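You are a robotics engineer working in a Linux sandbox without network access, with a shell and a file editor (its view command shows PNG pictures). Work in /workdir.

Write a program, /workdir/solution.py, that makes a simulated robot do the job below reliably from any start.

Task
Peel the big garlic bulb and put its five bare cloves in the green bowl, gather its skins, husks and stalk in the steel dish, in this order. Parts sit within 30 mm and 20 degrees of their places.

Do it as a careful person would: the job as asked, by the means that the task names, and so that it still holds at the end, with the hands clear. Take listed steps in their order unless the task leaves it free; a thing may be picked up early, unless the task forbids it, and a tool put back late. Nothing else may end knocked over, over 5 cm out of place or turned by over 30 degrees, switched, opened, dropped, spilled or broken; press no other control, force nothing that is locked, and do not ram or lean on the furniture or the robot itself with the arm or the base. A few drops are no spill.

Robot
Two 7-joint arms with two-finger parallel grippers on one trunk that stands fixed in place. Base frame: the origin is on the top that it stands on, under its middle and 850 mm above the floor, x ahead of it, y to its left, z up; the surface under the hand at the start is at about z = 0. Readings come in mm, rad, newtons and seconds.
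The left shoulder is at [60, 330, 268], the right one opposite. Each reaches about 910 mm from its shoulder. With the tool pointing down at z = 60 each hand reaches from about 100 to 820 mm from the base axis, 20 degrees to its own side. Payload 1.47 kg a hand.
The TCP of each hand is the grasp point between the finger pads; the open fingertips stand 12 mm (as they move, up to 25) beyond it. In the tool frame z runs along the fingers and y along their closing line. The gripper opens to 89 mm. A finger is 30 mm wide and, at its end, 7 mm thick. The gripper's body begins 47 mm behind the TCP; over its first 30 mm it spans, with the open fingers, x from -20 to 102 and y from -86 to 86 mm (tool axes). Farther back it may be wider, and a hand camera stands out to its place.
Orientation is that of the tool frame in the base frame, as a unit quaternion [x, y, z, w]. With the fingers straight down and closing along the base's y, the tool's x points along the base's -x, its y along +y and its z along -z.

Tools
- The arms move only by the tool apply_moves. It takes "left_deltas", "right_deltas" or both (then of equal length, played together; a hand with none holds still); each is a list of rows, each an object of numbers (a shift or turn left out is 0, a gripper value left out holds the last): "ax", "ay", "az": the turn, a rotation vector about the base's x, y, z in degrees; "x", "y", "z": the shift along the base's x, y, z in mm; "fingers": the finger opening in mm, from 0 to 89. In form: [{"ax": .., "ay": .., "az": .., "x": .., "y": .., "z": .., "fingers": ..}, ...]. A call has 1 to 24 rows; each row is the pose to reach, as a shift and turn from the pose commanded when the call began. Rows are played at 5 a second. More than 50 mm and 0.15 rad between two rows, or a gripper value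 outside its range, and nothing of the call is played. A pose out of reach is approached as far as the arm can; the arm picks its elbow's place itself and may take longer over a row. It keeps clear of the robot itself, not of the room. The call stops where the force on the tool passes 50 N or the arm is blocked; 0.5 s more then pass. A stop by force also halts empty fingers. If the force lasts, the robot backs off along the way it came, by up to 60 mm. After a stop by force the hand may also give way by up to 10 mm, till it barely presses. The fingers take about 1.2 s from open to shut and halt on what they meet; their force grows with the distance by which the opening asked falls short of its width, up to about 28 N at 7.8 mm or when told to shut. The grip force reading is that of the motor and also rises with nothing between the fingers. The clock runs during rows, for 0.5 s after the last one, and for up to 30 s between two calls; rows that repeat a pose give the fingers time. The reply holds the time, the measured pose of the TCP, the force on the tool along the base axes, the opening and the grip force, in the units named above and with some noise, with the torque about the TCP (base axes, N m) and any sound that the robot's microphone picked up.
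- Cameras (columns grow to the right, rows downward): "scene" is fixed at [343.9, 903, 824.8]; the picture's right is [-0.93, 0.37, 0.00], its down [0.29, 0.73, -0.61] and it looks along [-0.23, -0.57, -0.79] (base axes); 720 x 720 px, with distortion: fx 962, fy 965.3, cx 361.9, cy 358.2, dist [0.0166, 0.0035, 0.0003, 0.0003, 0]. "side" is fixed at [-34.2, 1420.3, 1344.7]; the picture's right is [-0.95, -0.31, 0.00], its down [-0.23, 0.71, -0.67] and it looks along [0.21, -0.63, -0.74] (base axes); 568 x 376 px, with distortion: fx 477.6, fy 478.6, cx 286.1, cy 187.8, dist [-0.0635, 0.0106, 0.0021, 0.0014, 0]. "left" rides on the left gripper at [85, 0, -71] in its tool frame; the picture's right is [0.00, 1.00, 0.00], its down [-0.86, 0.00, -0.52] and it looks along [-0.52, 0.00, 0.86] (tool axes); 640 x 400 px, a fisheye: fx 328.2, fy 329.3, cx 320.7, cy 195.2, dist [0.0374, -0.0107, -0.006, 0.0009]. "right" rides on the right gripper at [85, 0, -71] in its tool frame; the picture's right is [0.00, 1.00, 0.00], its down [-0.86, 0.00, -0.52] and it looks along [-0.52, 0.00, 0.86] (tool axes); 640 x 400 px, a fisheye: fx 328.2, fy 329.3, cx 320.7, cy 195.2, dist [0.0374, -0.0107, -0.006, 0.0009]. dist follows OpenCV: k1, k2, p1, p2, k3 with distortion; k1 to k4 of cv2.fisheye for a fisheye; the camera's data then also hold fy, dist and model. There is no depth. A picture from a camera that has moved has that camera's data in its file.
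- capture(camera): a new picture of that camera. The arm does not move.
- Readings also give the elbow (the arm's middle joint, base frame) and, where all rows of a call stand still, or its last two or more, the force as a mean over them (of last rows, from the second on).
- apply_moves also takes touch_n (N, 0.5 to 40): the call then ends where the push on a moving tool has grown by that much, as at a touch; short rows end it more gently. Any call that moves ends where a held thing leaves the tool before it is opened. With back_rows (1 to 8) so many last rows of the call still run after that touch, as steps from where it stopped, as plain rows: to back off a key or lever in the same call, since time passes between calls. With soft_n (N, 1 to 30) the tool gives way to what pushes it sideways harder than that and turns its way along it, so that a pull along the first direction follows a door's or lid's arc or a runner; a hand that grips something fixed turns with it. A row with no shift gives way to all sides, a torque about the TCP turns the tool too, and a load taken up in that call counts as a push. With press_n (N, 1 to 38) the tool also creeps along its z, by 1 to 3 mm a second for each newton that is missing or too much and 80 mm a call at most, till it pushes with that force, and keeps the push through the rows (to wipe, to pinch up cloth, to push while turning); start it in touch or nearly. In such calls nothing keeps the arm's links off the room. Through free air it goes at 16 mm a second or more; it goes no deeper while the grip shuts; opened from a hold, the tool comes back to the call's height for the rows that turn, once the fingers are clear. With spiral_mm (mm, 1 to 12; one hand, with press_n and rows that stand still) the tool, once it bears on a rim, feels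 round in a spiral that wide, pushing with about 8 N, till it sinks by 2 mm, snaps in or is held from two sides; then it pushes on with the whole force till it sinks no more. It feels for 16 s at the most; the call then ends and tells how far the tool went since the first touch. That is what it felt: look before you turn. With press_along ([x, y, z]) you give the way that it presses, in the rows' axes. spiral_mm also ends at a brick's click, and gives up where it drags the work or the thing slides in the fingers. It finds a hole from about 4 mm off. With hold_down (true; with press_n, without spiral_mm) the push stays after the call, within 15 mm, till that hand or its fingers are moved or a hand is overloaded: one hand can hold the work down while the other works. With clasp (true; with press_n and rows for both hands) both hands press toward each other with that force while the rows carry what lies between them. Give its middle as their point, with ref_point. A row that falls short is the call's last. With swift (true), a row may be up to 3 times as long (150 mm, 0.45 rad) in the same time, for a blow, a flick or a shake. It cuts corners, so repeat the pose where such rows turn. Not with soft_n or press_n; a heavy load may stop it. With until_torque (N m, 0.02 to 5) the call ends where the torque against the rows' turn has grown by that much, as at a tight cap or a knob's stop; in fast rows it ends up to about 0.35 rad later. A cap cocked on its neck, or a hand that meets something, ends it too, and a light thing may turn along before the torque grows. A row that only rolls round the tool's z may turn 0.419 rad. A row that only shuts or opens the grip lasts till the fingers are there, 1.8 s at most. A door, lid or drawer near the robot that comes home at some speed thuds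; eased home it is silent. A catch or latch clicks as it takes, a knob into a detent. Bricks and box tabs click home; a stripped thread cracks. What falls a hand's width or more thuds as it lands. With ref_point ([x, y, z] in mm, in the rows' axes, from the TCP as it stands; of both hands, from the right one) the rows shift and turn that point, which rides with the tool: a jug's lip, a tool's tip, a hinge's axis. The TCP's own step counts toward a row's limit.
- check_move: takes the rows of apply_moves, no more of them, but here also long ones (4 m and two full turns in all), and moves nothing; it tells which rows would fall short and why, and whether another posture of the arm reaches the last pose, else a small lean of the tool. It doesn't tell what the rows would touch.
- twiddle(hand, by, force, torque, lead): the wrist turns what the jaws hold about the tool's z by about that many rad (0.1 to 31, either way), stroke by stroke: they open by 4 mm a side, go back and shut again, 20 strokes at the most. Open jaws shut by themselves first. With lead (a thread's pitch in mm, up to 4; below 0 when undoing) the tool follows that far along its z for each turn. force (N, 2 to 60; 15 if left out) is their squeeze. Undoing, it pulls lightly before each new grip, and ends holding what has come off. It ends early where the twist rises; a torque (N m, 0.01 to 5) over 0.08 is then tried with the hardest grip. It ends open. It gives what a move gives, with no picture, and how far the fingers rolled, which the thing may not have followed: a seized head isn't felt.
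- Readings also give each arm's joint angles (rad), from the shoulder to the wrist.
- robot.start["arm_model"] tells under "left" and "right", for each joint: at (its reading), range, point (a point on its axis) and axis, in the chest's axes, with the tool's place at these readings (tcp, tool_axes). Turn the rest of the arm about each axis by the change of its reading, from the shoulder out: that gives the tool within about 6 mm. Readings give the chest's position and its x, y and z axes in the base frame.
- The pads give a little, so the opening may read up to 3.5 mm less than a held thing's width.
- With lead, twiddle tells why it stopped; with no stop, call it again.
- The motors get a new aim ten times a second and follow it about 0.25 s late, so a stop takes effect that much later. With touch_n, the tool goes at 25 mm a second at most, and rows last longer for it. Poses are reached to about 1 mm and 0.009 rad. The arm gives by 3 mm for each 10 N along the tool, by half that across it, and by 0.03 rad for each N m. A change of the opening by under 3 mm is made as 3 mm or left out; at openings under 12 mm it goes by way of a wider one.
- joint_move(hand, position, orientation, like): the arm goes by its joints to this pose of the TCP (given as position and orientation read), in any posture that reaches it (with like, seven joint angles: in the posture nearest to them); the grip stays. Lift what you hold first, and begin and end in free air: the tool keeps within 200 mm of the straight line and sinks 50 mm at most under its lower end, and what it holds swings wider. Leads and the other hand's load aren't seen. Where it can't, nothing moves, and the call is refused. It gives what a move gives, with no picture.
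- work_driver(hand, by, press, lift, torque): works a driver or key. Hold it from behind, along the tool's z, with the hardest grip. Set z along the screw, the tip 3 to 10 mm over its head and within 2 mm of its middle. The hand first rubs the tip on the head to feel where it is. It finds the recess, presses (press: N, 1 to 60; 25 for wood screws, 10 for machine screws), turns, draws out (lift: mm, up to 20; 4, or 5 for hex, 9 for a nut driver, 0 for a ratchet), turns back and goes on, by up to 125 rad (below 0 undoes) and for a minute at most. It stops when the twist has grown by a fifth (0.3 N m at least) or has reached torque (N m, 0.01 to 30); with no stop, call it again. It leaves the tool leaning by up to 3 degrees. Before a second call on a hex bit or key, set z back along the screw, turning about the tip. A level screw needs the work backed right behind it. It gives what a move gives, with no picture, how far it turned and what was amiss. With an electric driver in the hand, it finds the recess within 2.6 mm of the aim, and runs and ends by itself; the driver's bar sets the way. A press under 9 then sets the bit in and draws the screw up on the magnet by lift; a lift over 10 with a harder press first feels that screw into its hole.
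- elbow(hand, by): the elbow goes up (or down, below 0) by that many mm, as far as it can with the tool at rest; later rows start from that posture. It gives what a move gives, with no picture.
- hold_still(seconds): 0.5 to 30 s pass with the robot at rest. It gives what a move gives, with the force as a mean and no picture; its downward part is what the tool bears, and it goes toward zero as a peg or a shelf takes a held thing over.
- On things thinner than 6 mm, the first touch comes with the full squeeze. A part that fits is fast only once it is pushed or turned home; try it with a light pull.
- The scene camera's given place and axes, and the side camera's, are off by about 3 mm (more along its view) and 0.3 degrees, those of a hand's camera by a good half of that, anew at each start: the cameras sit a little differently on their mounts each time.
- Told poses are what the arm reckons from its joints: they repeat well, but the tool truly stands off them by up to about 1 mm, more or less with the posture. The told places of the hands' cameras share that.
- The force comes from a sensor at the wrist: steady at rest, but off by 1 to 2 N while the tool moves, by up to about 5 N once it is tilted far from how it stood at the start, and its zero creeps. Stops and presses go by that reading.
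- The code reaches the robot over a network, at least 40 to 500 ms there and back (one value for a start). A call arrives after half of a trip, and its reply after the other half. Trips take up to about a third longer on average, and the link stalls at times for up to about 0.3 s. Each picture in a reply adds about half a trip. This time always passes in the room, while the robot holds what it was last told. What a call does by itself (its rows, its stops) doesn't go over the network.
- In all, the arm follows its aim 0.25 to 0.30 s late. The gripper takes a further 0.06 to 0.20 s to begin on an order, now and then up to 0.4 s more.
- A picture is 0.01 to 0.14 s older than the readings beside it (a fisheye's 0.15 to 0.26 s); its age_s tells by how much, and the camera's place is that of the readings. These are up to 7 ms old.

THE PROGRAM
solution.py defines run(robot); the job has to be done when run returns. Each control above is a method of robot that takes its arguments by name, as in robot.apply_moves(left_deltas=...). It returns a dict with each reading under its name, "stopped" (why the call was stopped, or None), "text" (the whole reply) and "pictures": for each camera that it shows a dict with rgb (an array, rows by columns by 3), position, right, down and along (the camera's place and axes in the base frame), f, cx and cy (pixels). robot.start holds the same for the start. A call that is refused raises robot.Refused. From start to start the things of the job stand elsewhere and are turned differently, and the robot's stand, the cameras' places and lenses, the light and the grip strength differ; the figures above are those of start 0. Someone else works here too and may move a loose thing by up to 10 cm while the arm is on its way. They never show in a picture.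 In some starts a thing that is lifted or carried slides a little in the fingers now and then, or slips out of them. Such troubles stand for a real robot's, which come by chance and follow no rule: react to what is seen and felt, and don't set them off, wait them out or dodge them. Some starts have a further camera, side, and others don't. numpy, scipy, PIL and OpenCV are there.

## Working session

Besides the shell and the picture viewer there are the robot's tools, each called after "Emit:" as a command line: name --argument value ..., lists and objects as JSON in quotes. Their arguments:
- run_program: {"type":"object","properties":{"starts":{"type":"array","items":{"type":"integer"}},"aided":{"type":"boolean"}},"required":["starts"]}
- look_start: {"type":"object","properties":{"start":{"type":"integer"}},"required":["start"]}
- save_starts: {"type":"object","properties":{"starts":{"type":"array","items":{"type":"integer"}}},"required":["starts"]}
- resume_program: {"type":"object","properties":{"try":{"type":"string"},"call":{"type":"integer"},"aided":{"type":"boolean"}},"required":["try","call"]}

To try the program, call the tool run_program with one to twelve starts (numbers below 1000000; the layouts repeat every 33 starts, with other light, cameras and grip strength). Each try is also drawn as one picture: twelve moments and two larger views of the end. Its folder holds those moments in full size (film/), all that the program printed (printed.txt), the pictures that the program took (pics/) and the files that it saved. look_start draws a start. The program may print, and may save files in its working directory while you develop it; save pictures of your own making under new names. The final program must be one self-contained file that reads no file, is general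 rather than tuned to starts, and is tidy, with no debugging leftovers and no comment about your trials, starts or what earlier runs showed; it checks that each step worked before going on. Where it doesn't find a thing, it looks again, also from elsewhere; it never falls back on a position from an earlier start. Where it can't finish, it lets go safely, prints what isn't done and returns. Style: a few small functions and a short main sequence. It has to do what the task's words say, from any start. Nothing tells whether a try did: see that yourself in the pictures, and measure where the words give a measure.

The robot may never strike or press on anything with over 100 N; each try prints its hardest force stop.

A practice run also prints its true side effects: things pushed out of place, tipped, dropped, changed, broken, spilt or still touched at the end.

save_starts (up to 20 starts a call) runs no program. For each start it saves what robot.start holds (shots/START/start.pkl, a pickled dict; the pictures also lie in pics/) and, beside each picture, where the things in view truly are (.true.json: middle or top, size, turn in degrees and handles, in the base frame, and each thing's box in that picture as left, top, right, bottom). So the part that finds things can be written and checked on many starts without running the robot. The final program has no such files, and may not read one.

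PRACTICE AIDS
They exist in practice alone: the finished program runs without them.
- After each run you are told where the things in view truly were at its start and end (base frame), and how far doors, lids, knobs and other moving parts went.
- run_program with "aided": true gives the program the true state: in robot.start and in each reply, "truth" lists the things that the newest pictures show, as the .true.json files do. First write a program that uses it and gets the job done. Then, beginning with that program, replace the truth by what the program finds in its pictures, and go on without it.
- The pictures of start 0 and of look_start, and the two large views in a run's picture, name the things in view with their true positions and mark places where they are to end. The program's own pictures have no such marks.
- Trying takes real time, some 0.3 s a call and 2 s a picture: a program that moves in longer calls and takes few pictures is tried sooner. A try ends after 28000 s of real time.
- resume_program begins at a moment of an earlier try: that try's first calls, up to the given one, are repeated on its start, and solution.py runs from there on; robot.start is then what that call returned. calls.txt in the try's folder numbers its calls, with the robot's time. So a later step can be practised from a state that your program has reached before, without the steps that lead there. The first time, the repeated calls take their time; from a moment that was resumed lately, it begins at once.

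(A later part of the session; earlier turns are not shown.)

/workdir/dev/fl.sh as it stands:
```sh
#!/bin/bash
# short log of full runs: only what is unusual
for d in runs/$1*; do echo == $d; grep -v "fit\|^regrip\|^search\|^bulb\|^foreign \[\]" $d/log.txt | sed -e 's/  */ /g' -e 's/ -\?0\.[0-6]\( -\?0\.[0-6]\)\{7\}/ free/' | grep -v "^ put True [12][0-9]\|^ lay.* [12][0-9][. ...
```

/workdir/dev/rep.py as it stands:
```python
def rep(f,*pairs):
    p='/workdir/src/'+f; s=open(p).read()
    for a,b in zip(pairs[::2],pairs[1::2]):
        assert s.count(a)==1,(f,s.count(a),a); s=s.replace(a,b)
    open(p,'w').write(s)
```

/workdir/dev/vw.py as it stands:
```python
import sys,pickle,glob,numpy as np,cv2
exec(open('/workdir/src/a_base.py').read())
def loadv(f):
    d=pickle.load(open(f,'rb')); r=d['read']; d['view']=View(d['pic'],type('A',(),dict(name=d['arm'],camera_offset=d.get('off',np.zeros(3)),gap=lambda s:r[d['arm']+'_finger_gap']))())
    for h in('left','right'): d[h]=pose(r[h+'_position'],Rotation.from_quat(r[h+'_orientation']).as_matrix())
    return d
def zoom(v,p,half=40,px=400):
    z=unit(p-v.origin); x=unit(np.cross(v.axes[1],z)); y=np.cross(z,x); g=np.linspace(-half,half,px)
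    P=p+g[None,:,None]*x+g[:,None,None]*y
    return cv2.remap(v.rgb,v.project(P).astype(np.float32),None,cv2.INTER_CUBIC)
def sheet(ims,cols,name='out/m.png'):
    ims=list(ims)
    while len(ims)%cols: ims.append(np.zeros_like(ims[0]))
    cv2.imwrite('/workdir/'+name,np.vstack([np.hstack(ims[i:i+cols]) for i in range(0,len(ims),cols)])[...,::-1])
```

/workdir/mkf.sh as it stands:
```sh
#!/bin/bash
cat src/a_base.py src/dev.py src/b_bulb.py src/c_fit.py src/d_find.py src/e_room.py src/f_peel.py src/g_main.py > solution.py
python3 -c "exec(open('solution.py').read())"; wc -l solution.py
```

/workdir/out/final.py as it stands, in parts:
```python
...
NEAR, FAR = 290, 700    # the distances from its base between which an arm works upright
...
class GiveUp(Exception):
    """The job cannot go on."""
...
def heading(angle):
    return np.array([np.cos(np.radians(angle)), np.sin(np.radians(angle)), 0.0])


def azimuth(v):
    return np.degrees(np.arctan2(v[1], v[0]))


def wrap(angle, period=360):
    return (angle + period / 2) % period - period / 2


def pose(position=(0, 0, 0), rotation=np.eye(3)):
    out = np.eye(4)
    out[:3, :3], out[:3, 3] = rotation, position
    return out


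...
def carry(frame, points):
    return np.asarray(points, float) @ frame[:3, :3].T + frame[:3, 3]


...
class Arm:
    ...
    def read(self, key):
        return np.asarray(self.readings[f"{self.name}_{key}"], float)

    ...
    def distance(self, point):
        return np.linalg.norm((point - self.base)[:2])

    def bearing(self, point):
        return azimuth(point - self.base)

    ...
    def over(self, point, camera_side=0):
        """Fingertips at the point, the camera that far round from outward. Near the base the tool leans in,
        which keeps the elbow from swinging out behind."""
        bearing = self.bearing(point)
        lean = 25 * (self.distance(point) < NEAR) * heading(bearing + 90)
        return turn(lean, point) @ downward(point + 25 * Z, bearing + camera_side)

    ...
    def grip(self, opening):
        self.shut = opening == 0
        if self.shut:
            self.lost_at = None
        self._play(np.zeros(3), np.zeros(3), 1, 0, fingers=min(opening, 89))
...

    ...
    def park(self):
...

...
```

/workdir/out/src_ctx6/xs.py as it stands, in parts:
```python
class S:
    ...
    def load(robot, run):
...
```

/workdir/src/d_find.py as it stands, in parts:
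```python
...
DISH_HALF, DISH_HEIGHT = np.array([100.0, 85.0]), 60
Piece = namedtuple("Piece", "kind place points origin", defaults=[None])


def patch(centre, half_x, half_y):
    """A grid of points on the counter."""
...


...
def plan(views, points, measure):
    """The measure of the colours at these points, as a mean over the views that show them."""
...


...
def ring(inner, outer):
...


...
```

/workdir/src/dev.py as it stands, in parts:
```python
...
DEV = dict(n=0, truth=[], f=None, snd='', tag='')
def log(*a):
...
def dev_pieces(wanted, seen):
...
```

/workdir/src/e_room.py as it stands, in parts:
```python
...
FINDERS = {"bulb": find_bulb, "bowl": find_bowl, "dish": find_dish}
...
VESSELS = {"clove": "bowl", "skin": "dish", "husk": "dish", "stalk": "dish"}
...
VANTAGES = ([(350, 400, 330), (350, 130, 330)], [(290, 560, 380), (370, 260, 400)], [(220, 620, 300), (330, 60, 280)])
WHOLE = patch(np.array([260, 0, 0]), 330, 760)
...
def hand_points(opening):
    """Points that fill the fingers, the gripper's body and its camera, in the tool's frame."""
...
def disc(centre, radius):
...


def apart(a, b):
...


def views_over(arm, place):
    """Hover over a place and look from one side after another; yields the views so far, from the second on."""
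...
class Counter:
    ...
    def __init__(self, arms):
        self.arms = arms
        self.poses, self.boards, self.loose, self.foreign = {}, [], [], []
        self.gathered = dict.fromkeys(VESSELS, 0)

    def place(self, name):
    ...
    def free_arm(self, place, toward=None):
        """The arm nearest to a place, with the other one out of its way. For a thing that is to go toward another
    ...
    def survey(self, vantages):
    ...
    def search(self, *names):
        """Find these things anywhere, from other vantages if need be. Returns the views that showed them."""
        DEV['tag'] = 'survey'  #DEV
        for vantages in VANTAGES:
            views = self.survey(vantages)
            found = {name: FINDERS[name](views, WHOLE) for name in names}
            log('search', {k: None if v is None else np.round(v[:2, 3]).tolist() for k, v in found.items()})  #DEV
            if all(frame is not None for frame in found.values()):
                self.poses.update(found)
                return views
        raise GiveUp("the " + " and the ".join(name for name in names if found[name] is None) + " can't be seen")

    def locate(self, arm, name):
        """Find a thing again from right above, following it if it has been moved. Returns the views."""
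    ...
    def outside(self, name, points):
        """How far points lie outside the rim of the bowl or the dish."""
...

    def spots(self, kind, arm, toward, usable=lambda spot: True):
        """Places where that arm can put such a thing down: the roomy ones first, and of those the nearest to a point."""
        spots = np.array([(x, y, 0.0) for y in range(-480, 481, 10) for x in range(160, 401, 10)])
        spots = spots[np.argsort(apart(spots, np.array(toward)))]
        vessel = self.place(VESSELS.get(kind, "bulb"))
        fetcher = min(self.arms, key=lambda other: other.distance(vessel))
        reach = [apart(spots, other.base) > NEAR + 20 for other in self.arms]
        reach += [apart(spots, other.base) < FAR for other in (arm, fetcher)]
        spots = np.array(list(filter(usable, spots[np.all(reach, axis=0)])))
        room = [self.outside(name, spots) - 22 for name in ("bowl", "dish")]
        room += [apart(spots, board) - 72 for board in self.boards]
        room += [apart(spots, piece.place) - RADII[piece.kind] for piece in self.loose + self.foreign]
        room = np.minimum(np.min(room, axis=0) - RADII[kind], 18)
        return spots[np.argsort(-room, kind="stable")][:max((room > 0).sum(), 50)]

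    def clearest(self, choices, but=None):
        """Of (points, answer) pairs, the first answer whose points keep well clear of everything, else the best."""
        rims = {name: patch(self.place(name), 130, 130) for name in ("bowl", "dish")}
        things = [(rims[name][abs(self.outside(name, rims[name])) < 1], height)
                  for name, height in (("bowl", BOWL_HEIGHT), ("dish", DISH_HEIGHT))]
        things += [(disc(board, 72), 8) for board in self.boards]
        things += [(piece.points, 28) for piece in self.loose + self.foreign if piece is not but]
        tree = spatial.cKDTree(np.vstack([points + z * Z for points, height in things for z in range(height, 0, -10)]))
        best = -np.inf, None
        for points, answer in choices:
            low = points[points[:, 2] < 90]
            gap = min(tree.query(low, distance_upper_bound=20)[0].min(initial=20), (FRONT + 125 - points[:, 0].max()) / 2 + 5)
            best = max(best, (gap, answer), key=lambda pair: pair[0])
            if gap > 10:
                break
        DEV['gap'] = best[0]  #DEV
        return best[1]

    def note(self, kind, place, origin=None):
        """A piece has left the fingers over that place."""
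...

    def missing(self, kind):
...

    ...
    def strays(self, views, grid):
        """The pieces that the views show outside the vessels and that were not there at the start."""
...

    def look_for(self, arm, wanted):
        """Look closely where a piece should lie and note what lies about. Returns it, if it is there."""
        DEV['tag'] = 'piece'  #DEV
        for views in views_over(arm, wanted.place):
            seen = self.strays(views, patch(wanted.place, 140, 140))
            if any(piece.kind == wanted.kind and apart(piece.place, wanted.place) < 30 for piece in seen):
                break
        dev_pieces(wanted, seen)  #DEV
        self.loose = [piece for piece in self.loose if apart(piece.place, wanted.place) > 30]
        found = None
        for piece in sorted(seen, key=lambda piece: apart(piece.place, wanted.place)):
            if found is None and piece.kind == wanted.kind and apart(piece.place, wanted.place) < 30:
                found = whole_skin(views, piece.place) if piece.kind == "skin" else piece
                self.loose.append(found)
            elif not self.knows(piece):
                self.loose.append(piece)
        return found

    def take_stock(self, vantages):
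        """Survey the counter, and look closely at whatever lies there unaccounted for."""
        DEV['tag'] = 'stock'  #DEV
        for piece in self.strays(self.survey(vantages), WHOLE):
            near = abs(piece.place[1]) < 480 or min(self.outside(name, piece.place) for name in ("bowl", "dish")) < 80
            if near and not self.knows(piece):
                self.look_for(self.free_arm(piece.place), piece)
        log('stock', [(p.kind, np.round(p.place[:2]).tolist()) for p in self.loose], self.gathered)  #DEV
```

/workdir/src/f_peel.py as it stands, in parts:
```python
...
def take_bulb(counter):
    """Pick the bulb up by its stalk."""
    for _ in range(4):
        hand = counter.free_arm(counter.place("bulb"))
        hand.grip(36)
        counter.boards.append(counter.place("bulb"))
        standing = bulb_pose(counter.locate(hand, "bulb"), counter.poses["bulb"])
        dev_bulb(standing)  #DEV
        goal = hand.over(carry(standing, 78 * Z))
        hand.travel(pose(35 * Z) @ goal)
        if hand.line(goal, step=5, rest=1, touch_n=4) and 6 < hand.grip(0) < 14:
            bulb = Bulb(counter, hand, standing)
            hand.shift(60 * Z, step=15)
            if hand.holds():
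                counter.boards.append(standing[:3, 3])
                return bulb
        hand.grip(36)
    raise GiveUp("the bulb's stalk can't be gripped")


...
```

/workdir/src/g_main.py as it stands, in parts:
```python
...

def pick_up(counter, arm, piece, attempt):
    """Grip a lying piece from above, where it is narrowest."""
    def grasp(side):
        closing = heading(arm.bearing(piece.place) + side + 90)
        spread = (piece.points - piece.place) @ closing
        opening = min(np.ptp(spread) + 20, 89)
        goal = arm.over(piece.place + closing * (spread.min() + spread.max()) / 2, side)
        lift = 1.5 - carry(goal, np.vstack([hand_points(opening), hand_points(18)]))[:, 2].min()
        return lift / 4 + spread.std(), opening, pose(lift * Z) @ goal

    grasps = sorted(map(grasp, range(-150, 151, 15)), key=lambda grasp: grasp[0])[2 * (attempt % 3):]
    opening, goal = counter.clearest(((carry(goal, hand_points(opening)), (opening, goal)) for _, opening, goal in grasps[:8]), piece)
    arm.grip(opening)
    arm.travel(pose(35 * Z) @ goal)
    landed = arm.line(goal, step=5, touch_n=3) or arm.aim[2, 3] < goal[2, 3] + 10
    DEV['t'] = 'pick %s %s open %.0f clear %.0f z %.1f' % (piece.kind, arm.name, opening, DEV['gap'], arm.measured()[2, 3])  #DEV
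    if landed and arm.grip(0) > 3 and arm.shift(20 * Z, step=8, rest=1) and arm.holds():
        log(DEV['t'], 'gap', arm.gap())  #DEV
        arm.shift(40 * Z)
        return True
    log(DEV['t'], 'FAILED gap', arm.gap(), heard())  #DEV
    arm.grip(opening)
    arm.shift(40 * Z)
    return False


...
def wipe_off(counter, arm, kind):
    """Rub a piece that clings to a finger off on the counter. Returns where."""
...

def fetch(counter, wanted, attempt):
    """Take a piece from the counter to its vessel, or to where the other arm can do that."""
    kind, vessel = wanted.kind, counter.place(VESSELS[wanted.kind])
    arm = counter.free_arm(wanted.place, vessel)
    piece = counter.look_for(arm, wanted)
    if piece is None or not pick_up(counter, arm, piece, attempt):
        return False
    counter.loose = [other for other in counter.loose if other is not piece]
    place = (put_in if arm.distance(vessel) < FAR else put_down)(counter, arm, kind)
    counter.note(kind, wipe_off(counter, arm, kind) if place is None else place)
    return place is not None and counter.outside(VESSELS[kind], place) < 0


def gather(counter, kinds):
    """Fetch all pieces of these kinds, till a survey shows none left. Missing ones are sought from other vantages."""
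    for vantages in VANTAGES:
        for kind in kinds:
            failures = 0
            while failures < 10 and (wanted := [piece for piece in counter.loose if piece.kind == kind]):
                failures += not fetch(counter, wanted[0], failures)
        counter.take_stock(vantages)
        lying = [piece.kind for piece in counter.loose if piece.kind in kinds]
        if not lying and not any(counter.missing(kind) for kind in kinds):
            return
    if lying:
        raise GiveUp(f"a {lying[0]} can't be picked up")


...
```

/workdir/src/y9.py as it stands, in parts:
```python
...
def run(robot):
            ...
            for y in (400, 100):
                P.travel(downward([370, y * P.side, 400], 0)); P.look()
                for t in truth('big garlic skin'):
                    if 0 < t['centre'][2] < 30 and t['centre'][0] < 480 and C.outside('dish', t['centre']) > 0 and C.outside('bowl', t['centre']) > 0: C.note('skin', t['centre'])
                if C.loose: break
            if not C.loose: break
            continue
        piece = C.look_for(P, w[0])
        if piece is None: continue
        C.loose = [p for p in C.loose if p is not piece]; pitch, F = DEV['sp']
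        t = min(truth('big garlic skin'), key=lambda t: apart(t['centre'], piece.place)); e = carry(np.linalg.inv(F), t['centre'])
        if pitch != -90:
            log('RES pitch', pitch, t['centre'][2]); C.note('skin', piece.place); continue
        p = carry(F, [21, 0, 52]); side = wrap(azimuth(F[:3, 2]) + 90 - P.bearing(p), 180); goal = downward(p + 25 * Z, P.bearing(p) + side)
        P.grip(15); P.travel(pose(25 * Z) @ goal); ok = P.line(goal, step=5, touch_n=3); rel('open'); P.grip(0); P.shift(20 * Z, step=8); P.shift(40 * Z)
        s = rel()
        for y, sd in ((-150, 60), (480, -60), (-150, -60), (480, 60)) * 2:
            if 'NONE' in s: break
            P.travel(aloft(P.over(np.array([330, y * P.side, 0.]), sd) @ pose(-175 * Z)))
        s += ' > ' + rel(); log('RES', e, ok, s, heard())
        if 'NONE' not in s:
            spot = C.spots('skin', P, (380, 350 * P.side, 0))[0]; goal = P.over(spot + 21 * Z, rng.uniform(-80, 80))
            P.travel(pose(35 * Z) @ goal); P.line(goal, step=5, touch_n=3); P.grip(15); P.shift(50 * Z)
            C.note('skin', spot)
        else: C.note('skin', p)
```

View /workdir/out/m.png

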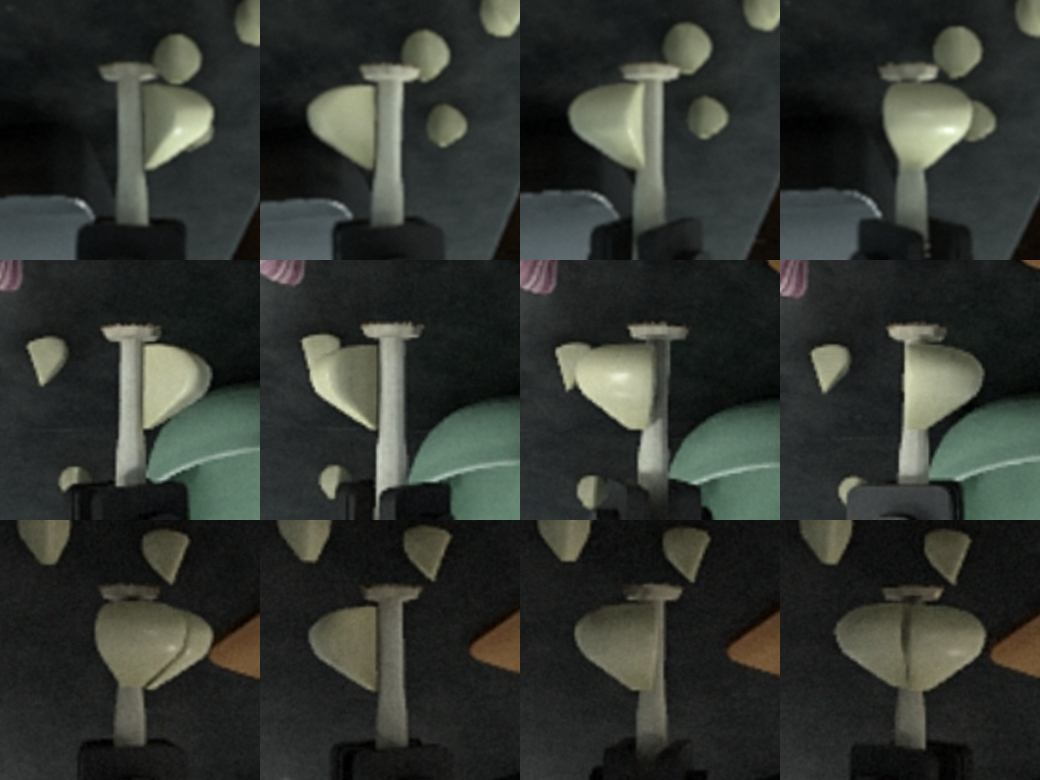

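```bash
cd /workdir; cat > /tmp/e.py <<'EOF'
exec(open('/workdir/dev/rep.py').read())
rep('d_find.py',
'''Piece = namedtuple("Piece", "kind place points origin", defaults=[None])
''','''BOARD_RADIUS, BOARD_HEIGHT = 72, 8
# A piece's points are its plan; origin is its angle on the bulb, and failed lists the closing directions that missed it.
Piece = namedtuple("Piece", "kind place points origin failed", defaults=[None, ()])
''')
rep('e_room.py',
'''        self.gathered = dict.fromkeys(VESSELS, 0)
''','''        self.wood = np.zeros((0, 3))
        self.gathered = dict.fromkeys(VESSELS, 0)
''',
'''apart(spots, board) - 72 for''','''apart(spots, board) - BOARD_RADIUS for''',
'''    def clearest(self, choices, but=None):
        """Of (points, answer) pairs, the first answer whose points keep well clear of everything, else the best."""
''','''    def clearest(self, choices, target=None):
        """Of (points, answer) pairs, the first answer whose points keep well clear of everything, else the best.
        A piece to be gripped is no obstacle, nor is the board that it may lie on."""
''',
'''        things += [(disc(board, 72), 8) for board in self.boards]
        things += [(piece.points, 28) for piece in self.loose + self.foreign if piece is not but]
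''','''        things += [(disc(board, BOARD_RADIUS), BOARD_HEIGHT) for board in self.boards if target is None]
        things += [(piece.points, 28) for piece in self.loose + self.foreign if piece is not target]
''',
'''        for views in views_over(arm, wanted.place):
            seen = self.strays(views, patch(wanted.place, 140, 140))
''','''        grid = patch(wanted.place, 140, 140)
        for views in views_over(arm, wanted.place):
            seen = self.strays(views, grid)
''',
'''        dev_pieces(wanted, seen)  #DEV
''','''        dev_pieces(wanted, seen)  #DEV
        self.wood = grid[ndimage.binary_opening(plan(views, grid + BOARD_HEIGHT * Z, wooden) > 0.4, ring(0, 6))]
''',
'''        DEV['tag'] = 'stock'  #DEV
        for piece in self.strays(self.survey(vantages), WHOLE):
''','''        DEV['tag'] = 'stock'  #DEV
        views = self.survey(vantages)
        for name in ("bowl", "dish"):
            found = FINDERS[name](views, patch(self.place(name), 240, 240))
            if found is None or apart(found[:3, 3], self.place(name)) > 25:
                log('   stock: vessel', name, None if found is None else found[:2, 3])  #DEV
                self.locate(self.free_arm(self.place(name)), name)
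        for piece in self.strays(views, WHOLE):
''')
rep('f_peel.py',
'''    """Pick the bulb up by its stalk."""
    for _ in range(4):
        hand = counter.free_arm(counter.place("bulb"))
''','''    """Pick the bulb up by its stalk, leaving the hand at the dish's side free for the peel."""
    def rank(arm):
        return arm.distance(counter.place("bulb")) > FAR + 50, -arm.distance(counter.place("dish"))

    for _ in range(4):
        hand, other = sorted(counter.arms, key=rank)
        other.park()
''')
rep('g_main.py',
'''def pick_up(counter, arm, piece, attempt):
    """Grip a lying piece from above, where it is narrowest."""
    def grasp(side):
        closing = heading(arm.bearing(piece.place) + side + 90)
        spread = (piece.points - piece.place) @ closing
        opening = min(np.ptp(spread) + 20, 89)
        goal = arm.over(piece.place + closing * (spread.min() + spread.max()) / 2, side)
        lift = 1.5 - carry(goal, np.vstack([hand_points(opening), hand_points(18)]))[:, 2].min()
        return lift / 4 + spread.std(), opening, pose(lift * Z) @ goal

    grasps = sorted(map(grasp, range(-150, 151, 15)), key=lambda grasp: grasp[0])[2 * (attempt % 3):]
    opening, goal = counter.clearest(((carry(goal, hand_points(opening)), (opening, goal)) for _, opening, goal in grasps[:8]), piece)
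    arm.grip(opening)
''','''def choose_grasp(counter, arm, piece, failed):
    """The opening and the pose to grip a lying piece from above: where it is narrowest, the fingertips just over
    the counter or the board, and not closing along a direction that has just failed."""
    def grasp(side):
        closing = arm.bearing(piece.place) + side + 90
        spread = (piece.points - piece.place) @ heading(closing)
        opening = min(np.ptp(spread) + 20, 89)
        goal = arm.over(piece.place + heading(closing) * (spread.min() + spread.max()) / 2, side)
        hand = carry(goal, np.vstack([hand_points(opening), hand_points(18)]))
        on_board = (apart(hand[hand[:, 2] < BOARD_HEIGHT, None], counter.wood) < 5).any()
        lift = 1.5 + BOARD_HEIGHT * on_board - hand[:, 2].min()
        tried = any(abs(wrap(closing - angle, 180)) < 20 for angle in failed[-2:])
        return (tried, lift / 4 + spread.std()), opening, pose(lift * Z) @ goal

    grasps = sorted(map(grasp, range(-150, 151, 15)), key=lambda grasp: grasp[0])[:8]
    return counter.clearest(((carry(goal, hand_points(opening)), (opening, goal)) for _, opening, goal in grasps), piece)


def pick_up(arm, opening, goal):
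    arm.grip(opening)
''',
'''(piece.kind, arm.name, opening,''','''(DEV['kind'], arm.name, opening,''',
'''def fetch(counter, wanted, attempt):''','''def fetch(counter, wanted):''',
'''    if piece is None or not pick_up(counter, arm, piece, attempt):
        return False
    counter.loose = [other for other in counter.loose if other is not piece]
    place = (put_in if arm.distance(vessel) < FAR else put_down)(counter, arm, kind)
    counter.note(kind, wipe_off(counter, arm, kind) if place is None else place)
    return place is not None and counter.outside(VESSELS[kind], place) < 0
''','''    if piece is None:
        return
    DEV['kind'] = kind  #DEV
    opening, goal = choose_grasp(counter, arm, piece, wanted.failed)
    counter.loose = [other for other in counter.loose if other is not piece]
    if pick_up(arm, opening, goal):
        place = (put_in if arm.distance(vessel) < FAR else put_down)(counter, arm, kind)
        counter.note(kind, wipe_off(counter, arm, kind) if place is None else place)
    else:
        counter.loose.append(piece._replace(failed=(*wanted.failed, azimuth(goal[:3, 1]))))
''',
'''        for kind in kinds:
            failures = 0
            while failures < 10 and (wanted := [piece for piece in counter.loose if piece.kind == kind]):
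                failures += not fetch(counter, wanted[0], failures)
        counter.take_stock(vantages)
        lying = [piece.kind for piece in counter.loose if piece.kind in kinds]
        if not lying and not any(counter.missing(kind) for kind in kinds):
            return
    if lying:
        raise GiveUp(f"a {lying[0]} can't be picked up")
''','''        for _ in range(20):
            if lying():
                fetch(counter, min(lying(), key=lambda piece: (piece.kind != "clove", len(piece.failed))))
        counter.take_stock(vantages)
        if not lying() and not any(counter.missing(kind) for kind in kinds):
            return
    if lying():
        raise GiveUp(f"a {lying()[0].kind} can't be picked up")
''',
'''    for vantages in VANTAGES:
''','''    def lying():
        return [piece for piece in counter.loose if piece.kind in kinds]

    for vantages in VANTAGES:
''')
EOF
python3 /tmp/e.py; ./mkf.sh; sed -n '/^def gather/,/^def let_go/p' src/g_main.py
```

```text
1291 solution.py
def gather(counter, kinds):
    """Fetch all pieces of these kinds, till a survey shows none left. Missing ones are sought from other vantages."""
    def lying():
        return [piece for piece in counter.loose if piece.kind in kinds]

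    for vantages in VANTAGES:
        for _ in range(20):
            if lying():
                fetch(counter, min(lying(), key=lambda piece: (piece.kind != "clove", len(piece.failed))))
        counter.take_stock(vantages)
        if not lying() and not any(counter.missing(kind) for kind in kinds):
            return
    if lying():
        raise GiveUp(f"a {lying()[0].kind} can't be picked up")


def let_go(counter, arm):
```

Emit:
run_program --starts '[2003,2005,2011,1982,1997,1980,2010]' --aided true

```text
start 2003: the program ran to its end; ended at 1323 s after 826 calls; force stops 0; side effects: none; picture: runs/101_start2003/film.png
truly, at the start (base frame, mm): bowl middle [345.0, 100.0, 34.0], turned 95.0 degrees; steel dish middle [112.0, 534.0, 30.0], turned -54.0 degrees; purple garlic husk middle [246.0, 259.0, 38.0], turned -66.0 degrees; purple garlic husk middle [248.0, 278.0, 38.0], turned -66.0 degrees; purple garlic husk middle [233.0, 288.0, 38.0], turned -66.0 degrees; purple garlic husk middle [214.0, 277.0, 38.0], turned -66.0 degrees; purple garlic husk middle [225.0, 253.0, 38.0], turned -66.0 degrees; big garlic skin middle [239.0, 257.0, 32.0], turned -66.0 degrees; big garlic skin middle [226.0, 285.0, 32.0], turned -66.0 degrees; big garlic stalk middle [233.0, 271.0, 52.0], turned -66.0 degrees; little garlic board middle [233.0, 271.0, 4.0], turned -66.0 degrees
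truly, at the end (base frame, mm): bowl middle [345.0, 100.0, 34.0], turned 95.0 degrees; big garlic clove middle [370.0, 115.0, 11.0], turned 179.0 degrees; big garlic clove middle [340.0, 100.0, 17.0], turned 15.0 degrees; big garlic clove middle [320.0, 108.0, 15.0], turned 124.0 degrees; big garlic clove middle [364.0, 91.0, 10.0], turned 121.0 degrees; big garlic clove middle [351.0, 117.0, 13.0], turned 64.0 degrees; steel dish middle [112.0, 534.0, 30.0], turned -54.0 degrees; purple garlic husk middle [80.0, 523.0, 15.0], turned -114.0 degrees; purple garlic husk middle [131.0, 554.0, 13.0], turned 114.0 degrees; purple garlic husk middle [87.0, 578.0, 15.0], turned -155.0 degrees; purple garlic husk middle [116.0, 564.0, 27.0], turned 175.0 degrees; purple garlic husk middle [105.0, 455.0, 14.0], turned -171.0 degrees; big garlic skin middle [135.0, 493.0, 19.0], turned 150.0 degrees; big garlic skin middle [348.0, 63.0, 28.0], turned -64.0 degrees; big garlic stalk middle [75.0, 544.0, 12.0], turned -10.0 degrees; mortar middle [248.0, -612.0, 45.0], turned -90.0 degrees
Not known to be in the dish: 1 skin(s).

start 2005: the program ran to its end; ended at 1353 s after 835 calls; force stops 0; side effects: none; picture: runs/101_start2005/film.png
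truly, at the start (base frame, mm): bowl middle [196.0, -142.0, 34.0], turned 159.0 degrees; steel dish middle [243.0, -562.0, 30.0], turned 157.0 degrees; purple garlic husk middle [238.0, -316.0, 38.0], turned 56.0 degrees; purple garlic husk middle [221.0, -324.0, 38.0], turned 56.0 degrees; purple garlic husk middle [220.0, -342.0, 38.0], turned 56.0 degrees; purple garlic husk middle [240.0, -352.0, 38.0], turned 56.0 degrees; purple garlic husk middle [255.0, -331.0, 38.0], turned 56.0 degrees; big garlic skin middle [244.0, -320.0, 32.0], turned 56.0 degrees; big garlic skin middle [226.0, -346.0, 32.0], turned 56.0 degrees; big garlic stalk middle [235.0, -333.0, 52.0], turned 56.0 degrees
truly, at the end (base frame, mm): bowl middle [196.0, -142.0, 34.0], turned 159.0 degrees; big garlic clove middle [207.0, -136.0, 15.0], turned -142.0 degrees; big garlic clove middle [168.0, -123.0, 16.0], turned -146.0 degrees; big garlic clove middle [198.0, -159.0, 16.0], turned -98.0 degrees; big garlic clove middle [212.0, -113.0, 19.0], turned 87.0 degrees; big garlic clove middle [191.0, -136.0, 15.0], turned 103.0 degrees; steel dish middle [243.0, -562.0, 30.0], turned 157.0 degrees; purple garlic husk middle [272.0, -621.0, 12.0], turned -136.0 degrees; purple garlic husk middle [221.0, -620.0, 13.0], turned -92.0 degrees; purple garlic husk middle [257.0, -535.0, 15.0], turned 98.0 degrees; purple garlic husk middle [267.0, -570.0, 16.0], turned 38.0 degrees; purple garlic husk middle [214.0, -511.0, 17.0], turned 29.0 degrees; big garlic skin middle [317.0, -580.0, 24.0], turned -2.0 degrees; big garlic skin middle [162.0, -561.0, 22.0], turned 23.0 degrees; big garlic stalk middle [204.0, -564.0, 11.0], turned 20.0 degrees; mortar middle [152.0, 612.0, 45.0],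 turned 90.0 degrees

start 2011: the program ran to its end; ended at 478 s after 368 calls; force stops 0; side effects: none; picture: runs/101_start2011/film.png
truly, at the start (base frame, mm): bowl middle [223.0, 0.0, 34.0], turned -45.0 degrees; steel dish middle [141.0, 585.0, 30.0], turned 46.0 degrees; purple garlic husk middle [226.0, 251.0, 38.0], turned -121.0 degrees; purple garlic husk middle [242.0, 260.0, 38.0], turned -121.0 degrees; purple garlic husk middle [242.0, 278.0, 38.0], turned -121.0 degrees; purple garlic husk middle [222.0, 287.0, 38.0], turned -121.0 degrees; purple garlic husk middle [209.0, 265.0, 38.0], turned -121.0 degrees; big garlic skin middle [220.0, 255.0, 32.0], turned -121.0 degrees; big garlic skin middle [236.0, 282.0, 32.0], turned -121.0 degrees; big garlic stalk middle [228.0, 268.0, 52.0], turned -121.0 degrees; little garlic board middle [228.0, 268.0, 4.0], turned -121.0 degrees
truly, at the end (base frame, mm): bowl middle [223.0, 0.0, 34.0], turned -45.0 degrees; steel dish middle [141.0, 585.0, 30.0], turned 46.0 degrees; purple garlic husk middle [336.0, -156.0, 30.0], turned -149.0 degrees; purple garlic husk middle [354.0, -157.0, 30.0], turned -151.0 degrees; purple garlic husk middle [364.0, -140.0, 31.0], turned -149.0 degrees; purple garlic husk middle [350.0, -123.0, 32.0], turned -149.0 degrees; purple garlic husk middle [327.0, -136.0, 30.0], turned -149.0 degrees; big garlic skin middle [400.0, 481.0, 15.0], turned -104.0 degrees; big garlic skin middle [360.0, -134.0, 26.0], turned -149.0 degrees; big garlic stalk middle [346.0, -142.0, 44.0], turned -149.0 degrees; mortar middle [248.0, -612.0, 45.0], turned -90.0 degrees; little garlic board middle [228.0, 268.0, 4.0], turned -121.0 degrees; ramekin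 middle [0.0, -560.0, 23.0], turned -90.0 degrees; pestle middle [270.0, -820.0, 19.0], turned -65.0 degrees
Not done: a skin doesn't come off.
Not known to be in the bowl: 5 clove(s).
Not known to be in the dish: 2 skin(s).
Not known to be in the dish: 5 husk(s).
Not known to be in the dish: 1 stalk(s).

start 1982: the program ran to its end; ended at 1383 s after 819 calls; force stops 0; side effects: none; picture: runs/101_start1982/film.png
truly, at the start (base frame, mm): bowl middle [65.0, 171.0, 34.0], turned -107.0 degrees; steel dish middle [239.0, -269.0, 30.0], turned 11.0 degrees; purple garlic husk middle [146.0, -43.0, 38.0], turned 57.0 degrees; purple garlic husk middle [130.0, -51.0, 38.0], turned 57.0 degrees; purple garlic husk middle [129.0, -69.0, 38.0], turned 57.0 degrees; purple garlic husk middle [149.0, -79.0, 38.0], turned 57.0 degrees; purple garlic husk middle [163.0, -57.0, 38.0], turned 57.0 degrees; big garlic skin middle [152.0, -46.0, 32.0], turned 57.0 degrees; big garlic skin middle [135.0, -73.0, 32.0], turned 57.0 degrees; big garlic stalk middle [144.0, -60.0, 52.0], turned 57.0 degrees; little garlic board middle [144.0, -60.0, 4.0], turned 57.0 degrees
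truly, at the end (base frame, mm): bowl middle [65.0, 171.0, 34.0], turned -107.0 degrees; big garlic clove middle [83.0, 150.0, 15.0], turned 2.0 degrees; big garlic clove middle [52.0, 178.0, 15.0], turned -62.0 degrees; big garlic clove middle [64.0, 153.0, 15.0], turned -54.0 degrees; big garlic clove middle [65.0, 180.0, 14.0], turned -41.0 degrees; big garlic clove middle [33.0, 154.0, 12.0], turned 54.0 degrees; steel dish middle [239.0, -269.0, 30.0], turned 11.0 degrees; purple garlic husk middle [161.0, -224.0, 9.0], turned 38.0 degrees; purple garlic husk middle [232.0, -233.0, 13.0], turned 164.0 degrees; purple garlic husk middle [238.0, -298.0, 15.0], turned -129.0 degrees; purple garlic husk middle [267.0, -242.0, 17.0], turned 113.0 degrees; purple garlic husk middle [285.0, -279.0, 33.0], turned -62.0 degrees; big garlic skin middle [189.0, -270.0, 19.0], turned 94.0 degrees; big garlic skin middle [271.0, -277.0, 19.0], turned 123.0 degrees; big garlic stalk middle [234.0, -279.0, 12.0], turned 110.0 degrees; ramekin middle [350.0, 810.0, 23.0], turned 90.0 degrees

start 1997: the program ran to its end; ended at 1408 s after 845 calls; force stops 0; side effects: none; picture: runs/101_start1997/film.png
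truly, at the start (base frame, mm): bowl middle [110.0, 150.0, 34.0], turned 3.0 degrees; steel dish middle [236.0, 513.0, 30.0], turned -27.0 degrees; purple garlic husk middle [238.0, 290.0, 38.0], turned -91.0 degrees; purple garlic husk middle [247.0, 305.0, 38.0], turned -90.0 degrees; purple garlic husk middle [238.0, 321.0, 38.0], turned -91.0 degrees; purple garlic husk middle [216.0, 319.0, 38.0], turned -91.0 degrees; purple garlic husk middle [216.0, 293.0, 38.0], turned -91.0 degrees; big garlic skin middle [231.0, 290.0, 32.0], turned -91.0 degrees; big garlic skin middle [231.0, 321.0, 32.0], turned -91.0 degrees; big garlic stalk middle [231.0, 306.0, 52.0], turned -91.0 degrees; garlic skin middle [260.0, 1025.0, 16.0], turned -103.0 degrees; garlic bulb middle [269.0, 1036.0, 27.0], turned -103.0 degrees; garlic skin middle [276.0, 1023.0, 16.0], turned -103.0 degrees; garlic skin middle [258.0, 1037.0, 16.0], turned -103.0 degrees
truly, at the end (base frame, mm): bowl middle [110.0, 150.0, 34.0], turned 3.0 degrees; steel dish middle [236.0, 513.0, 30.0], turned -27.0 degrees; purple garlic husk middle [233.0, 450.0, 20.0], turned -168.0 degrees; purple garlic husk middle [222.0, 482.0, 13.0], turned -54.0 degrees; purple garlic husk middle [237.0, 552.0, 12.0], turned -44.0 degrees; purple garlic husk middle [163.0, 498.0, 16.0], turned 12.0 degrees; purple garlic husk middle [211.0, 552.0, 27.0], turned 151.0 degrees; big garlic skin middle [273.0, 503.0, 19.0], turned 114.0 degrees; big garlic skin middle [205.0, 526.0, 19.0], turned 162.0 degrees; big garlic stalk middle [240.0, 530.0, 11.0], turned -47.0 degrees; mortar middle [248.0, -612.0, 45.0], turned -90.0 degrees; little garlic board middle [231.0, 306.0, 4.0], turned -91.0 degrees; ramekin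 middle [0.0, -560.0, 23.0], turned -90.0 degrees; pestle middle [270.0, -820.0, 19.0], turned -65.0 degrees

start 1980: the program ran to its end; ended at 54 s after 24 calls; force stops 0; side effects: none; picture: runs/101_start1980/film.png
truly, at the start (base frame, mm): bowl middle [256.0, 72.0, 34.0], turned -173.0 degrees; steel dish middle [186.0, 521.0, 30.0], turned -138.0 degrees; purple garlic husk middle [192.0, 251.0, 38.0], turned -82.0 degrees; purple garlic husk middle [199.0, 268.0, 38.0], turned -82.0 degrees; purple garlic husk middle [187.0, 282.0, 38.0], turned -82.0 degrees; purple garlic husk middle [166.0, 276.0, 38.0], turned -82.0 degrees; purple garlic husk middle [170.0, 251.0, 38.0], turned -82.0 degrees; big garlic skin middle [185.0, 250.0, 32.0], turned -82.0 degrees; big garlic skin middle [180.0, 281.0, 32.0], turned -82.0 degrees; big garlic stalk middle [183.0, 266.0, 52.0], turned -82.0 degrees; little garlic board middle [183.0, 266.0, 4.0], turned -82.0 degrees
truly, at the end (base frame, mm): bowl middle [256.0, 72.0, 34.0], turned -173.0 degrees; steel dish middle [186.0, 521.0, 30.0], turned -138.0 degrees; purple garlic husk middle [192.0, 251.0, 38.0], turned -82.0 degrees; purple garlic husk middle [199.0, 268.0, 38.0], turned -82.0 degrees; purple garlic husk middle [187.0, 282.0, 38.0], turned -82.0 degrees; purple garlic husk middle [166.0, 276.0, 38.0], turned -82.0 degrees; purple garlic husk middle [170.0, 251.0, 38.0], turned -82.0 degrees; big garlic skin middle [185.0, 250.0, 32.0], turned -82.0 degrees; big garlic skin middle [180.0, 281.0, 32.0], turned -82.0 degrees; big garlic stalk middle [183.0, 266.0, 52.0], turned -82.0 degrees; mortar middle [248.0, -612.0, 45.0], turned -90.0 degrees; ramekin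 middle [0.0, -560.0, 23.0], turned -90.0 degrees; little garlic board middle [183.0, 266.0, 4.0], turned -82.0 degrees; pestle middle [270.0, -820.0, 19.0], turned -65.0 degrees
Not done: the right arm's way is blocked.
Not known to be in the bowl: 5 clove(s).
Not known to be in the dish: 2 skin(s).
Not known to be in the dish: 5 husk(s).
Not known to be in the dish: 1 stalk(s).

start 2010: the program ran to its end; ended at 1346 s after 839 calls; force stops 0; side effects: none; picture: runs/101_start2010/film.png
truly, at the start (base frame, mm): bowl middle [194.0, 133.0, 34.0], turned 101.0 degrees; steel dish middle [302.0, -310.0, 30.0], turned -111.0 degrees; purple garlic husk middle [203.0, -77.0, 38.0], turned 84.0 degrees; purple garlic husk middle [192.0, -92.0, 38.0], turned 84.0 degrees; purple garlic husk middle [200.0, -109.0, 38.0], turned 84.0 degrees; purple garlic husk middle [222.0, -108.0, 38.0], turned 84.0 degrees; purple garlic husk middle [225.0, -82.0, 38.0], turned 84.0 degrees; big garlic skin middle [210.0, -78.0, 32.0], turned 84.0 degrees; big garlic skin middle [207.0, -109.0, 32.0], turned 84.0 degrees; big garlic stalk middle [209.0, -94.0, 52.0], turned 84.0 degrees; little garlic board middle [209.0, -94.0, 4.0], turned 84.0 degrees
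truly, at the end (base frame, mm): bowl middle [194.0, 133.0, 34.0], turned 101.0 degrees; big garlic clove middle [207.0, 151.0, 15.0], turned 14.0 degrees; big garlic clove middle [177.0, 131.0, 15.0], turned 83.0 degrees; big garlic clove middle [189.0, 103.0, 17.0], turned -39.0 degrees; big garlic clove middle [213.0, 122.0, 13.0], turned 175.0 degrees; big garlic clove middle [198.0, 123.0, 23.0], turned -50.0 degrees; steel dish middle [302.0, -310.0, 30.0], turned -111.0 degrees; purple garlic husk middle [232.0, -335.0, 12.0], turned 117.0 degrees; purple garlic husk middle [275.0, -310.0, 13.0], turned 101.0 degrees; purple garlic husk middle [317.0, -348.0, 12.0], turned 48.0 degrees; purple garlic husk middle [299.0, -276.0, 17.0], turned 97.0 degrees; purple garlic husk middle [358.0, -276.0, 17.0], turned -78.0 degrees; big garlic skin middle [274.0, -337.0, 19.0], turned 98.0 degrees; big garlic skin middle [321.0, -308.0, 17.0], turned 126.0 degrees; big garlic stalk middle [315.0, -329.0, 20.0], turned 110.0 degrees; ramekin middle [400.0, 760.0, 23.0], turned 90.0 degrees
```

```bash
cd /workdir; dev/fl.sh 101 150 | grep -v "joint_move refused\|^stock \[(\| locate bowl\|AGAIN"
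```

```text
== runs/101_start1980
 SHORT right 48 92.3 [190, 262, 200] [0.9, 0.2, 0.4, 1.8, -0.1, 1.1, -0.7]
 SHORT right 48.9 92.76 [190, 262, 200] [0.9, 0.2, 0.4, 1.8, -0.1, 1.1, -0.7]
GIVEUP the right arm's way is blocked 48.9
== runs/101_start1982
clove 90 at [380. 0.] gap 10 touch -0.1 <pop> 681.5
stalk 31 at [400. 180.] gap 17 touch 0.4
pick clove left open 41 clear 7 z 26.5 gap 23.2
pick husk right open 63 clear 8 z 26.6 gap 28.9
stock [] {'clove': 5, 'skin': 2, 'husk': 5, 'stalk': 1}
DONE 1382.8 elbow (-82, [345, -324, 300], [-0, -0, -1])
== runs/101_start1997
clove 18 at [380. 110.] gap 10 touch -0.2 <pop> 630.7
clove 234 at [350. 10.] gap 15 touch -0.2 1.7 4 -0.8pop, pop <pop, pop> 682.5
clove 306 at [400. -20.] gap 20 touch -3 2 3.4 6.6 8.7 11.3 705.6
stalk -11 at [340. -80.] gap 17 touch 0.6
pick clove left open 43 clear 8 z 26.7 gap 24.2
pick clove left open 41 clear 1 z 51.2 FAILED gap 41.3 
 look 74 clove [350, 10] clove [-3, -6] [408, 22, 19] (clove 2); clove [17, 13] [392, 20, 19] (clove 6)
pick clove left open 43 clear 1 z 41.3 FAILED gap 41 
 look 78 clove [400, -20] husk [-108, 123] [832, 32, 27] ( husk 14)
 look 80 clove [367, 23] clove [-20, -18] [408, 22, 19] (clove 2); clove [0, 0] [388, 20, 19] (clove 6); clove [24, 8] [400, 22, 18] (clove 1)
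pick clove left open 42 clear 5 z 26.3 gap 25
stock [] {'clove': 5, 'skin': 2, 'husk': 5, 'stalk': 1}
DONE 1408.3 elbow (-83, [350, 400, 330], [0.1, 0, -1])
== runs/101_start2003
 STOP left 175.9 stopped (left hand): the held thing left the tool; the commanded pose is now the measured 
 lay skin [370, 400] 20 False 64 179.9
clove 90 at [330. -80.] gap 14 touch 0.3 <pop> 522.3
inspect clove [(18, 0.63), (18, 0.97), (18, 0.88), (18, 0), (90, 1), (90, 1), (90, 1), (90, 1), (162, 0.63), (162, 0.11), (234, 0), (306, 0)] [90]
clove 90 at [ 350. -200.] gap 12 touch 1.2 1.2 2.9 5.2 5.6 7.1 8.2 665.3
stalk -40 at [ 400. -270.] gap 20 touch 0.8
pick clove left open 43 clear 5 z 26.3 gap 24.5
 look 102 skin [348, 93] 
pick husk left open 62 clear 9 z 25.7 gap 28.8
stock [] {'clove': 5, 'skin': 1, 'husk': 5, 'stalk': 1}
stock [] {'clove': 5, 'skin': 1, 'husk': 5, 'stalk': 1}
stock [] {'clove': 5, 'skin': 1, 'husk': 5, 'stalk': 1}
DONE 1322.5 elbow (-82, [350, -400, 330], [0.1, 0, -1])
== runs/101_start2005
skin 180 | g18.9<pop, pop> v-0.1 free True <snap>
husk 234 | g0 v-0.3 False
clove 18 at [ 400. -110.] gap 15 touch -0.9 1.4 3.6 5.3 -1.2pop, pop <pop, pop><snap> 643.7
clove 234 at [400. 90.] gap 12 touch -0.3 <pop> 696
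stalk 31 at [400. 180.] gap 17 touch 2.3
 look 72 clove [400, 30] husk [-89, -21] [932, 52, 22] ( husk 14); clove [-2, -2] [316, 18, 17] (clove 0)
pick clove right open 40 clear 8 z 25.9 gap 25.2
stock [] {'clove': 5, 'skin': 2, 'husk': 5, 'stalk': 1}
DONE 1352.5 elbow (-83, [345, 321, 300], [-0, -0, -1])
== runs/101_start2010
clove 234 at [400. 120.] gap 12 touch -0.9 <pop><snap> 588.2
inspect clove [(18, 0.2), (90, 0), (162, 0.92), (162, 0.97), (162, 0.83), (162, 0.03), (234, 0.69), (234, 0.95), (234, 0.97), (234, 0.96), (306, 0.94)
clove 306 at [340. 140.] gap 13 touch -3.6 0.1 2.7 7 8.7 10.6 712.8
stalk 22 at [400. 210.] gap 16 touch 0.3
pick clove left open 40 clear 6 z 26.4 gap 23.2
 look 85 clove [400, 120] clove [-19, 6] [456, 22, 19] (clove 4); clove [8, -10] [276, 19, 15] (clove 5)
pick clove left open 38 clear 2 z 26.6 gap 23.9
 look 91 clove [340, 140] 
pick clove left open 43 clear 7 z 26.5 gap 22.8
pick skin right open 70 clear 4 z 26.5 gap 43.5
stock [] {'clove': 5, 'skin': 2, 'husk': 5, 'stalk': 1}
DONE 1346.1 elbow (-83, [345, -324, 300], [-0, -0, -1])
== runs/101_start2011
inspect skin [(0, 0.9), (180, 0)] [180]
inspect skin [(0, 0.86), (180, 0)] [180]
inspect skin [(0, 0.9), (180, 0)] [180]
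inspect skin [(0, 0.88), (180, 0)] [180]
GIVEUP a skin doesn't come off 459.8
```

```bash
cd /workdir; grep -v "^inspect" runs/101_start2011/log.txt | cut -c1-160 | head -40; cat runs/101_start1980/log.txt | cut -c1-200
```

```text
search {'bulb': [232.0, 268.0], 'bowl': [228.0, 0.0], 'dish': [136.0, 592.0]}
foreign []
bulb [229.1, 268.4] -120.0 true ([228.0, 268.0, 52.0], -121.0)
joint_move refused right [229.1, 268.4, 200.0] [0.0, 0.0, -1.0] [232.0, 268.0, 200.0] it found no way there; nothing moved
regrip 67.0 [350.1, -149.9, -7.8] 20.0
   fit [1.4, 0.6, -0.1, 0.1, 0.1, -0.9, 0.2, -0.0, 2.8, -0.1, -1.9, 7.3, 2.0, 0.5, 0.0] 0.4
   fit [0.1, -0.2, -0.4, -0.2, 0.2, 0.7] 0.41
skin 0  | g18.7 v-0.1 0.6 0.8 B o<pop> AGAIN <snap> up s2 h5 c0
   fit [0.7, 0.1, -0.8, -0.3, 1.2, -0.2] 0.4
skin 0  | g18.7<pop> v0.8 0.0 -0.1 -0.3 -0.3 -0.3 -0.3 -0.2 -0.4 True  up s2 h5 c0
   lay skin [400.0, 480.0] 20.0 True 47.8 150.2
   fit [-0.4, 0.3, 1.2, 0.4, -0.7, 2.2] 0.38
skin 180  | g18.7 v-0.1 0.2 0.0 0.2 0.8<pop, pop> B<snap, snap> o<pop> AGAIN  up s1 h5 c0
   fit [0.3, -0.6, 0.4, 0.8, -0.5, 1.0] 0.34
skin 180  | g18.7 v1.5 0.3 0.1 1.0<pop> B<snap><pop, pop> o AGAIN  up s1 h5 c0
   fit [2.0, 0.4, 0.2, -0.7, 2.5, -0.3] 0.31
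skin 180  | g18.7 v-0.0 0.0 0.7 0.6 1.0 B o AGAIN  up s1 h5 c0
   fit [0.8, -0.2, -0.2, 0.4, 0.3, 1.5] 0.31
skin 180  | g18.7 v1.1 0.1 0.3 0.2 1.2 B o AGAIN  up s1 h5 c0
   fit [0.4, 0.4, -0.3, -1.2, 1.1, 0.5] 0.33
   fit [-0.2, 0.1, 0.4, 0.4, -0.1, 0.1] 0.36
skin 180  | g18.7 v0.1 0.2 0.9 B o AGAIN  up s1 h5 c0
   fit [-0.3, 0.2, 0.2, 0.2, -0.7, 1.4] 0.35
skin 180  | g18.7 v1.3 0.5 0.5 0.4 1.0 B o AGAIN  up s1 h5 c0
   fit [0.2, -0.1, -0.2, -0.4, 0.1, -0.7] 0.35
skin 180  | g18.7 v-0.2 0.0 0.1 0.7 0.9 B o AGAIN  up s1 h5 c0
   fit [0.4, -0.3, 0.1, 0.4, 0.2, 1.7] 0.34
skin 180  | g18.7 v1.0 0.1 0.0 1.0 B o AGAIN  up s1 h5 c0
   fit [0.2, -0.0, -0.6, -0.6, 0.6, -0.8] 0.33
   fit [0.0, 0.1, 0.4, 0.5, -0.4, 0.5] 0.33
skin 180  | g18.7 v-0.0 -0.0 0.8 B o AGAIN  up s1 h5 c0
   fit [-0.5, 0.1, -0.0, 0.2, -0.6, 0.3] 0.36
skin 180  | g18.7 v1.3 0.1 0.2 0.8 B o AGAIN  up s1 h5 c0
   fit [-0.2, -0.1, -0.1, -0.4, -0.0, 0.0] 0.33
skin 180  | g18.7 v0.1 0.2 0.1 0.8 B o AGAIN  up s1 h5 c0
   fit [-0.2, 0.0, 0.0, 0.4, -0.6, 1.1] 0.34
skin 180  | g18.7 v1.6 0.0 0.8 B<snap> o<pop> AGAIN  up s1 h5 c0
   fit [0.5, 0.5, -0.1, -0.6, 0.9, 0.3] 0.33
   fit [-0.3, -0.1, 0.5, 0.4, -0.4, 0.2] 0.34
skin 180  | g18.7 v-0.0 -0.1 0.2 0.2 0.9 B<snap> o<pop> AGAIN  up s1 h5 c0
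search {'bulb': [190.0, 262.0], 'bowl': [260.0, 72.0], 'dish': [192.0, 512.0]}
foreign []
joint_move refused right [190.0, 262.0, 200.0] [0.0, 0.0, -1.0] [345.0, -196.1, 300.0] it found no way there; nothing moved
  SHORT right 48.0 92.3 [190.0, 262.0, 200.0] [0.9, 0.2, 0.4, 1.8, -0.1, 1.1, -0.7]
joint_move refused right [190.0, 262.0, 200.0] [0.0, 0.0, -1.0] [219.2, 176.4, 218.4] it found no way there; nothing moved
  SHORT right 48.9 92.76 [190.0, 262.0, 200.0] [0.9, 0.2, 0.4, 1.8, -0.1, 1.1, -0.7]
GIVEUP the right arm's way is blocked 48.9
```

```bash
cd /workdir; cat > /tmp/c.py <<'EOF'
import sys,glob
exec(open('/workdir/dev/vw.py').read())
ims=[]
for f in sorted(glob.glob(f'/workdir/runs/101_start2011/v/*.pkl')):
    d=pickle.load(open(f,'rb'))
    if d['tag'].startswith('aim-skin-180') and len(ims)<12:
        d=loadv(f); e=d['extra']; F=pose(e['mismatch'])@d[e['holder']]@e['hold']
        if d['arm']!=e['holder']:
            print(f[-7:-4],[(t['name'].split()[-1][:2],round(azimuth(c)%360),round(float(np.hypot(*c[:2])),1),round(float(c[2]),1)) for t in d['truth'] if 'garlic' in t['name'] for c in [carry(np.linalg.inv(F),t['centre'])] if t['centre'][2]>40])
        ims.append(zoom(d['view'],carry(F,35*Z),48,360))
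sheet(ims,4)
EOF
python3 /tmp/c.py
```

```text
017 [('hu', 21, 16.8, 40.2), ('hu', 92, 14.9, 39.8), ('hu', 163, 16.4, 39.8), ('hu', 235, 20.9, 39.5), ('hu', 310, 21.0, 39.8), ('sk', 188, 15.2, 33.0), ('st', 275, 2.2, 54.1)]
019 [('hu', 17, 17.5, 38.2), ('hu', 84, 14.3, 38.5), ('hu', 165, 16.1, 37.7), ('hu', 236, 21.4, 37.5), ('hu', 308, 21.3, 38.3), ('sk', 186, 15.3, 33.3), ('st', 281, 2.9, 51.8)]
021 [('hu', 17, 16.9, 37.7), ('hu', 89, 14.2, 37.5), ('hu', 164, 16.8, 39.8), ('hu', 233, 21.8, 39.9), ('hu', 307, 21.5, 38.8), ('sk', 189, 16.6, 34.1), ('st', 258, 2.6, 52.5)]
023 [('hu', 18, 16.8, 39.0), ('hu', 88, 14.4, 37.4), ('hu', 164, 16.6, 38.8), ('hu', 234, 21.5, 38.8), ('hu', 310, 21.8, 38.0), ('sk', 188, 16.1, 33.0), ('st', 264, 2.6, 51.3)]
029 [('hu', 18, 17.2, 39.3), ('hu', 86, 14.3, 38.7), ('hu', 162, 16.9, 39.0), ('hu', 232, 21.4, 38.3), ('hu', 308, 21.1, 39.1), ('sk', 187, 15.8, 33.2), ('st', 252, 2.0, 51.9)]
031 [('hu', 19, 17.3, 39.4), ('hu', 87, 14.8, 37.4), ('hu', 163, 16.3, 38.3), ('hu', 235, 21.0, 38.3), ('hu', 311, 21.5, 39.0), ('sk', 188, 15.5, 32.5), ('st', 252, 2.4, 52.0)]
```

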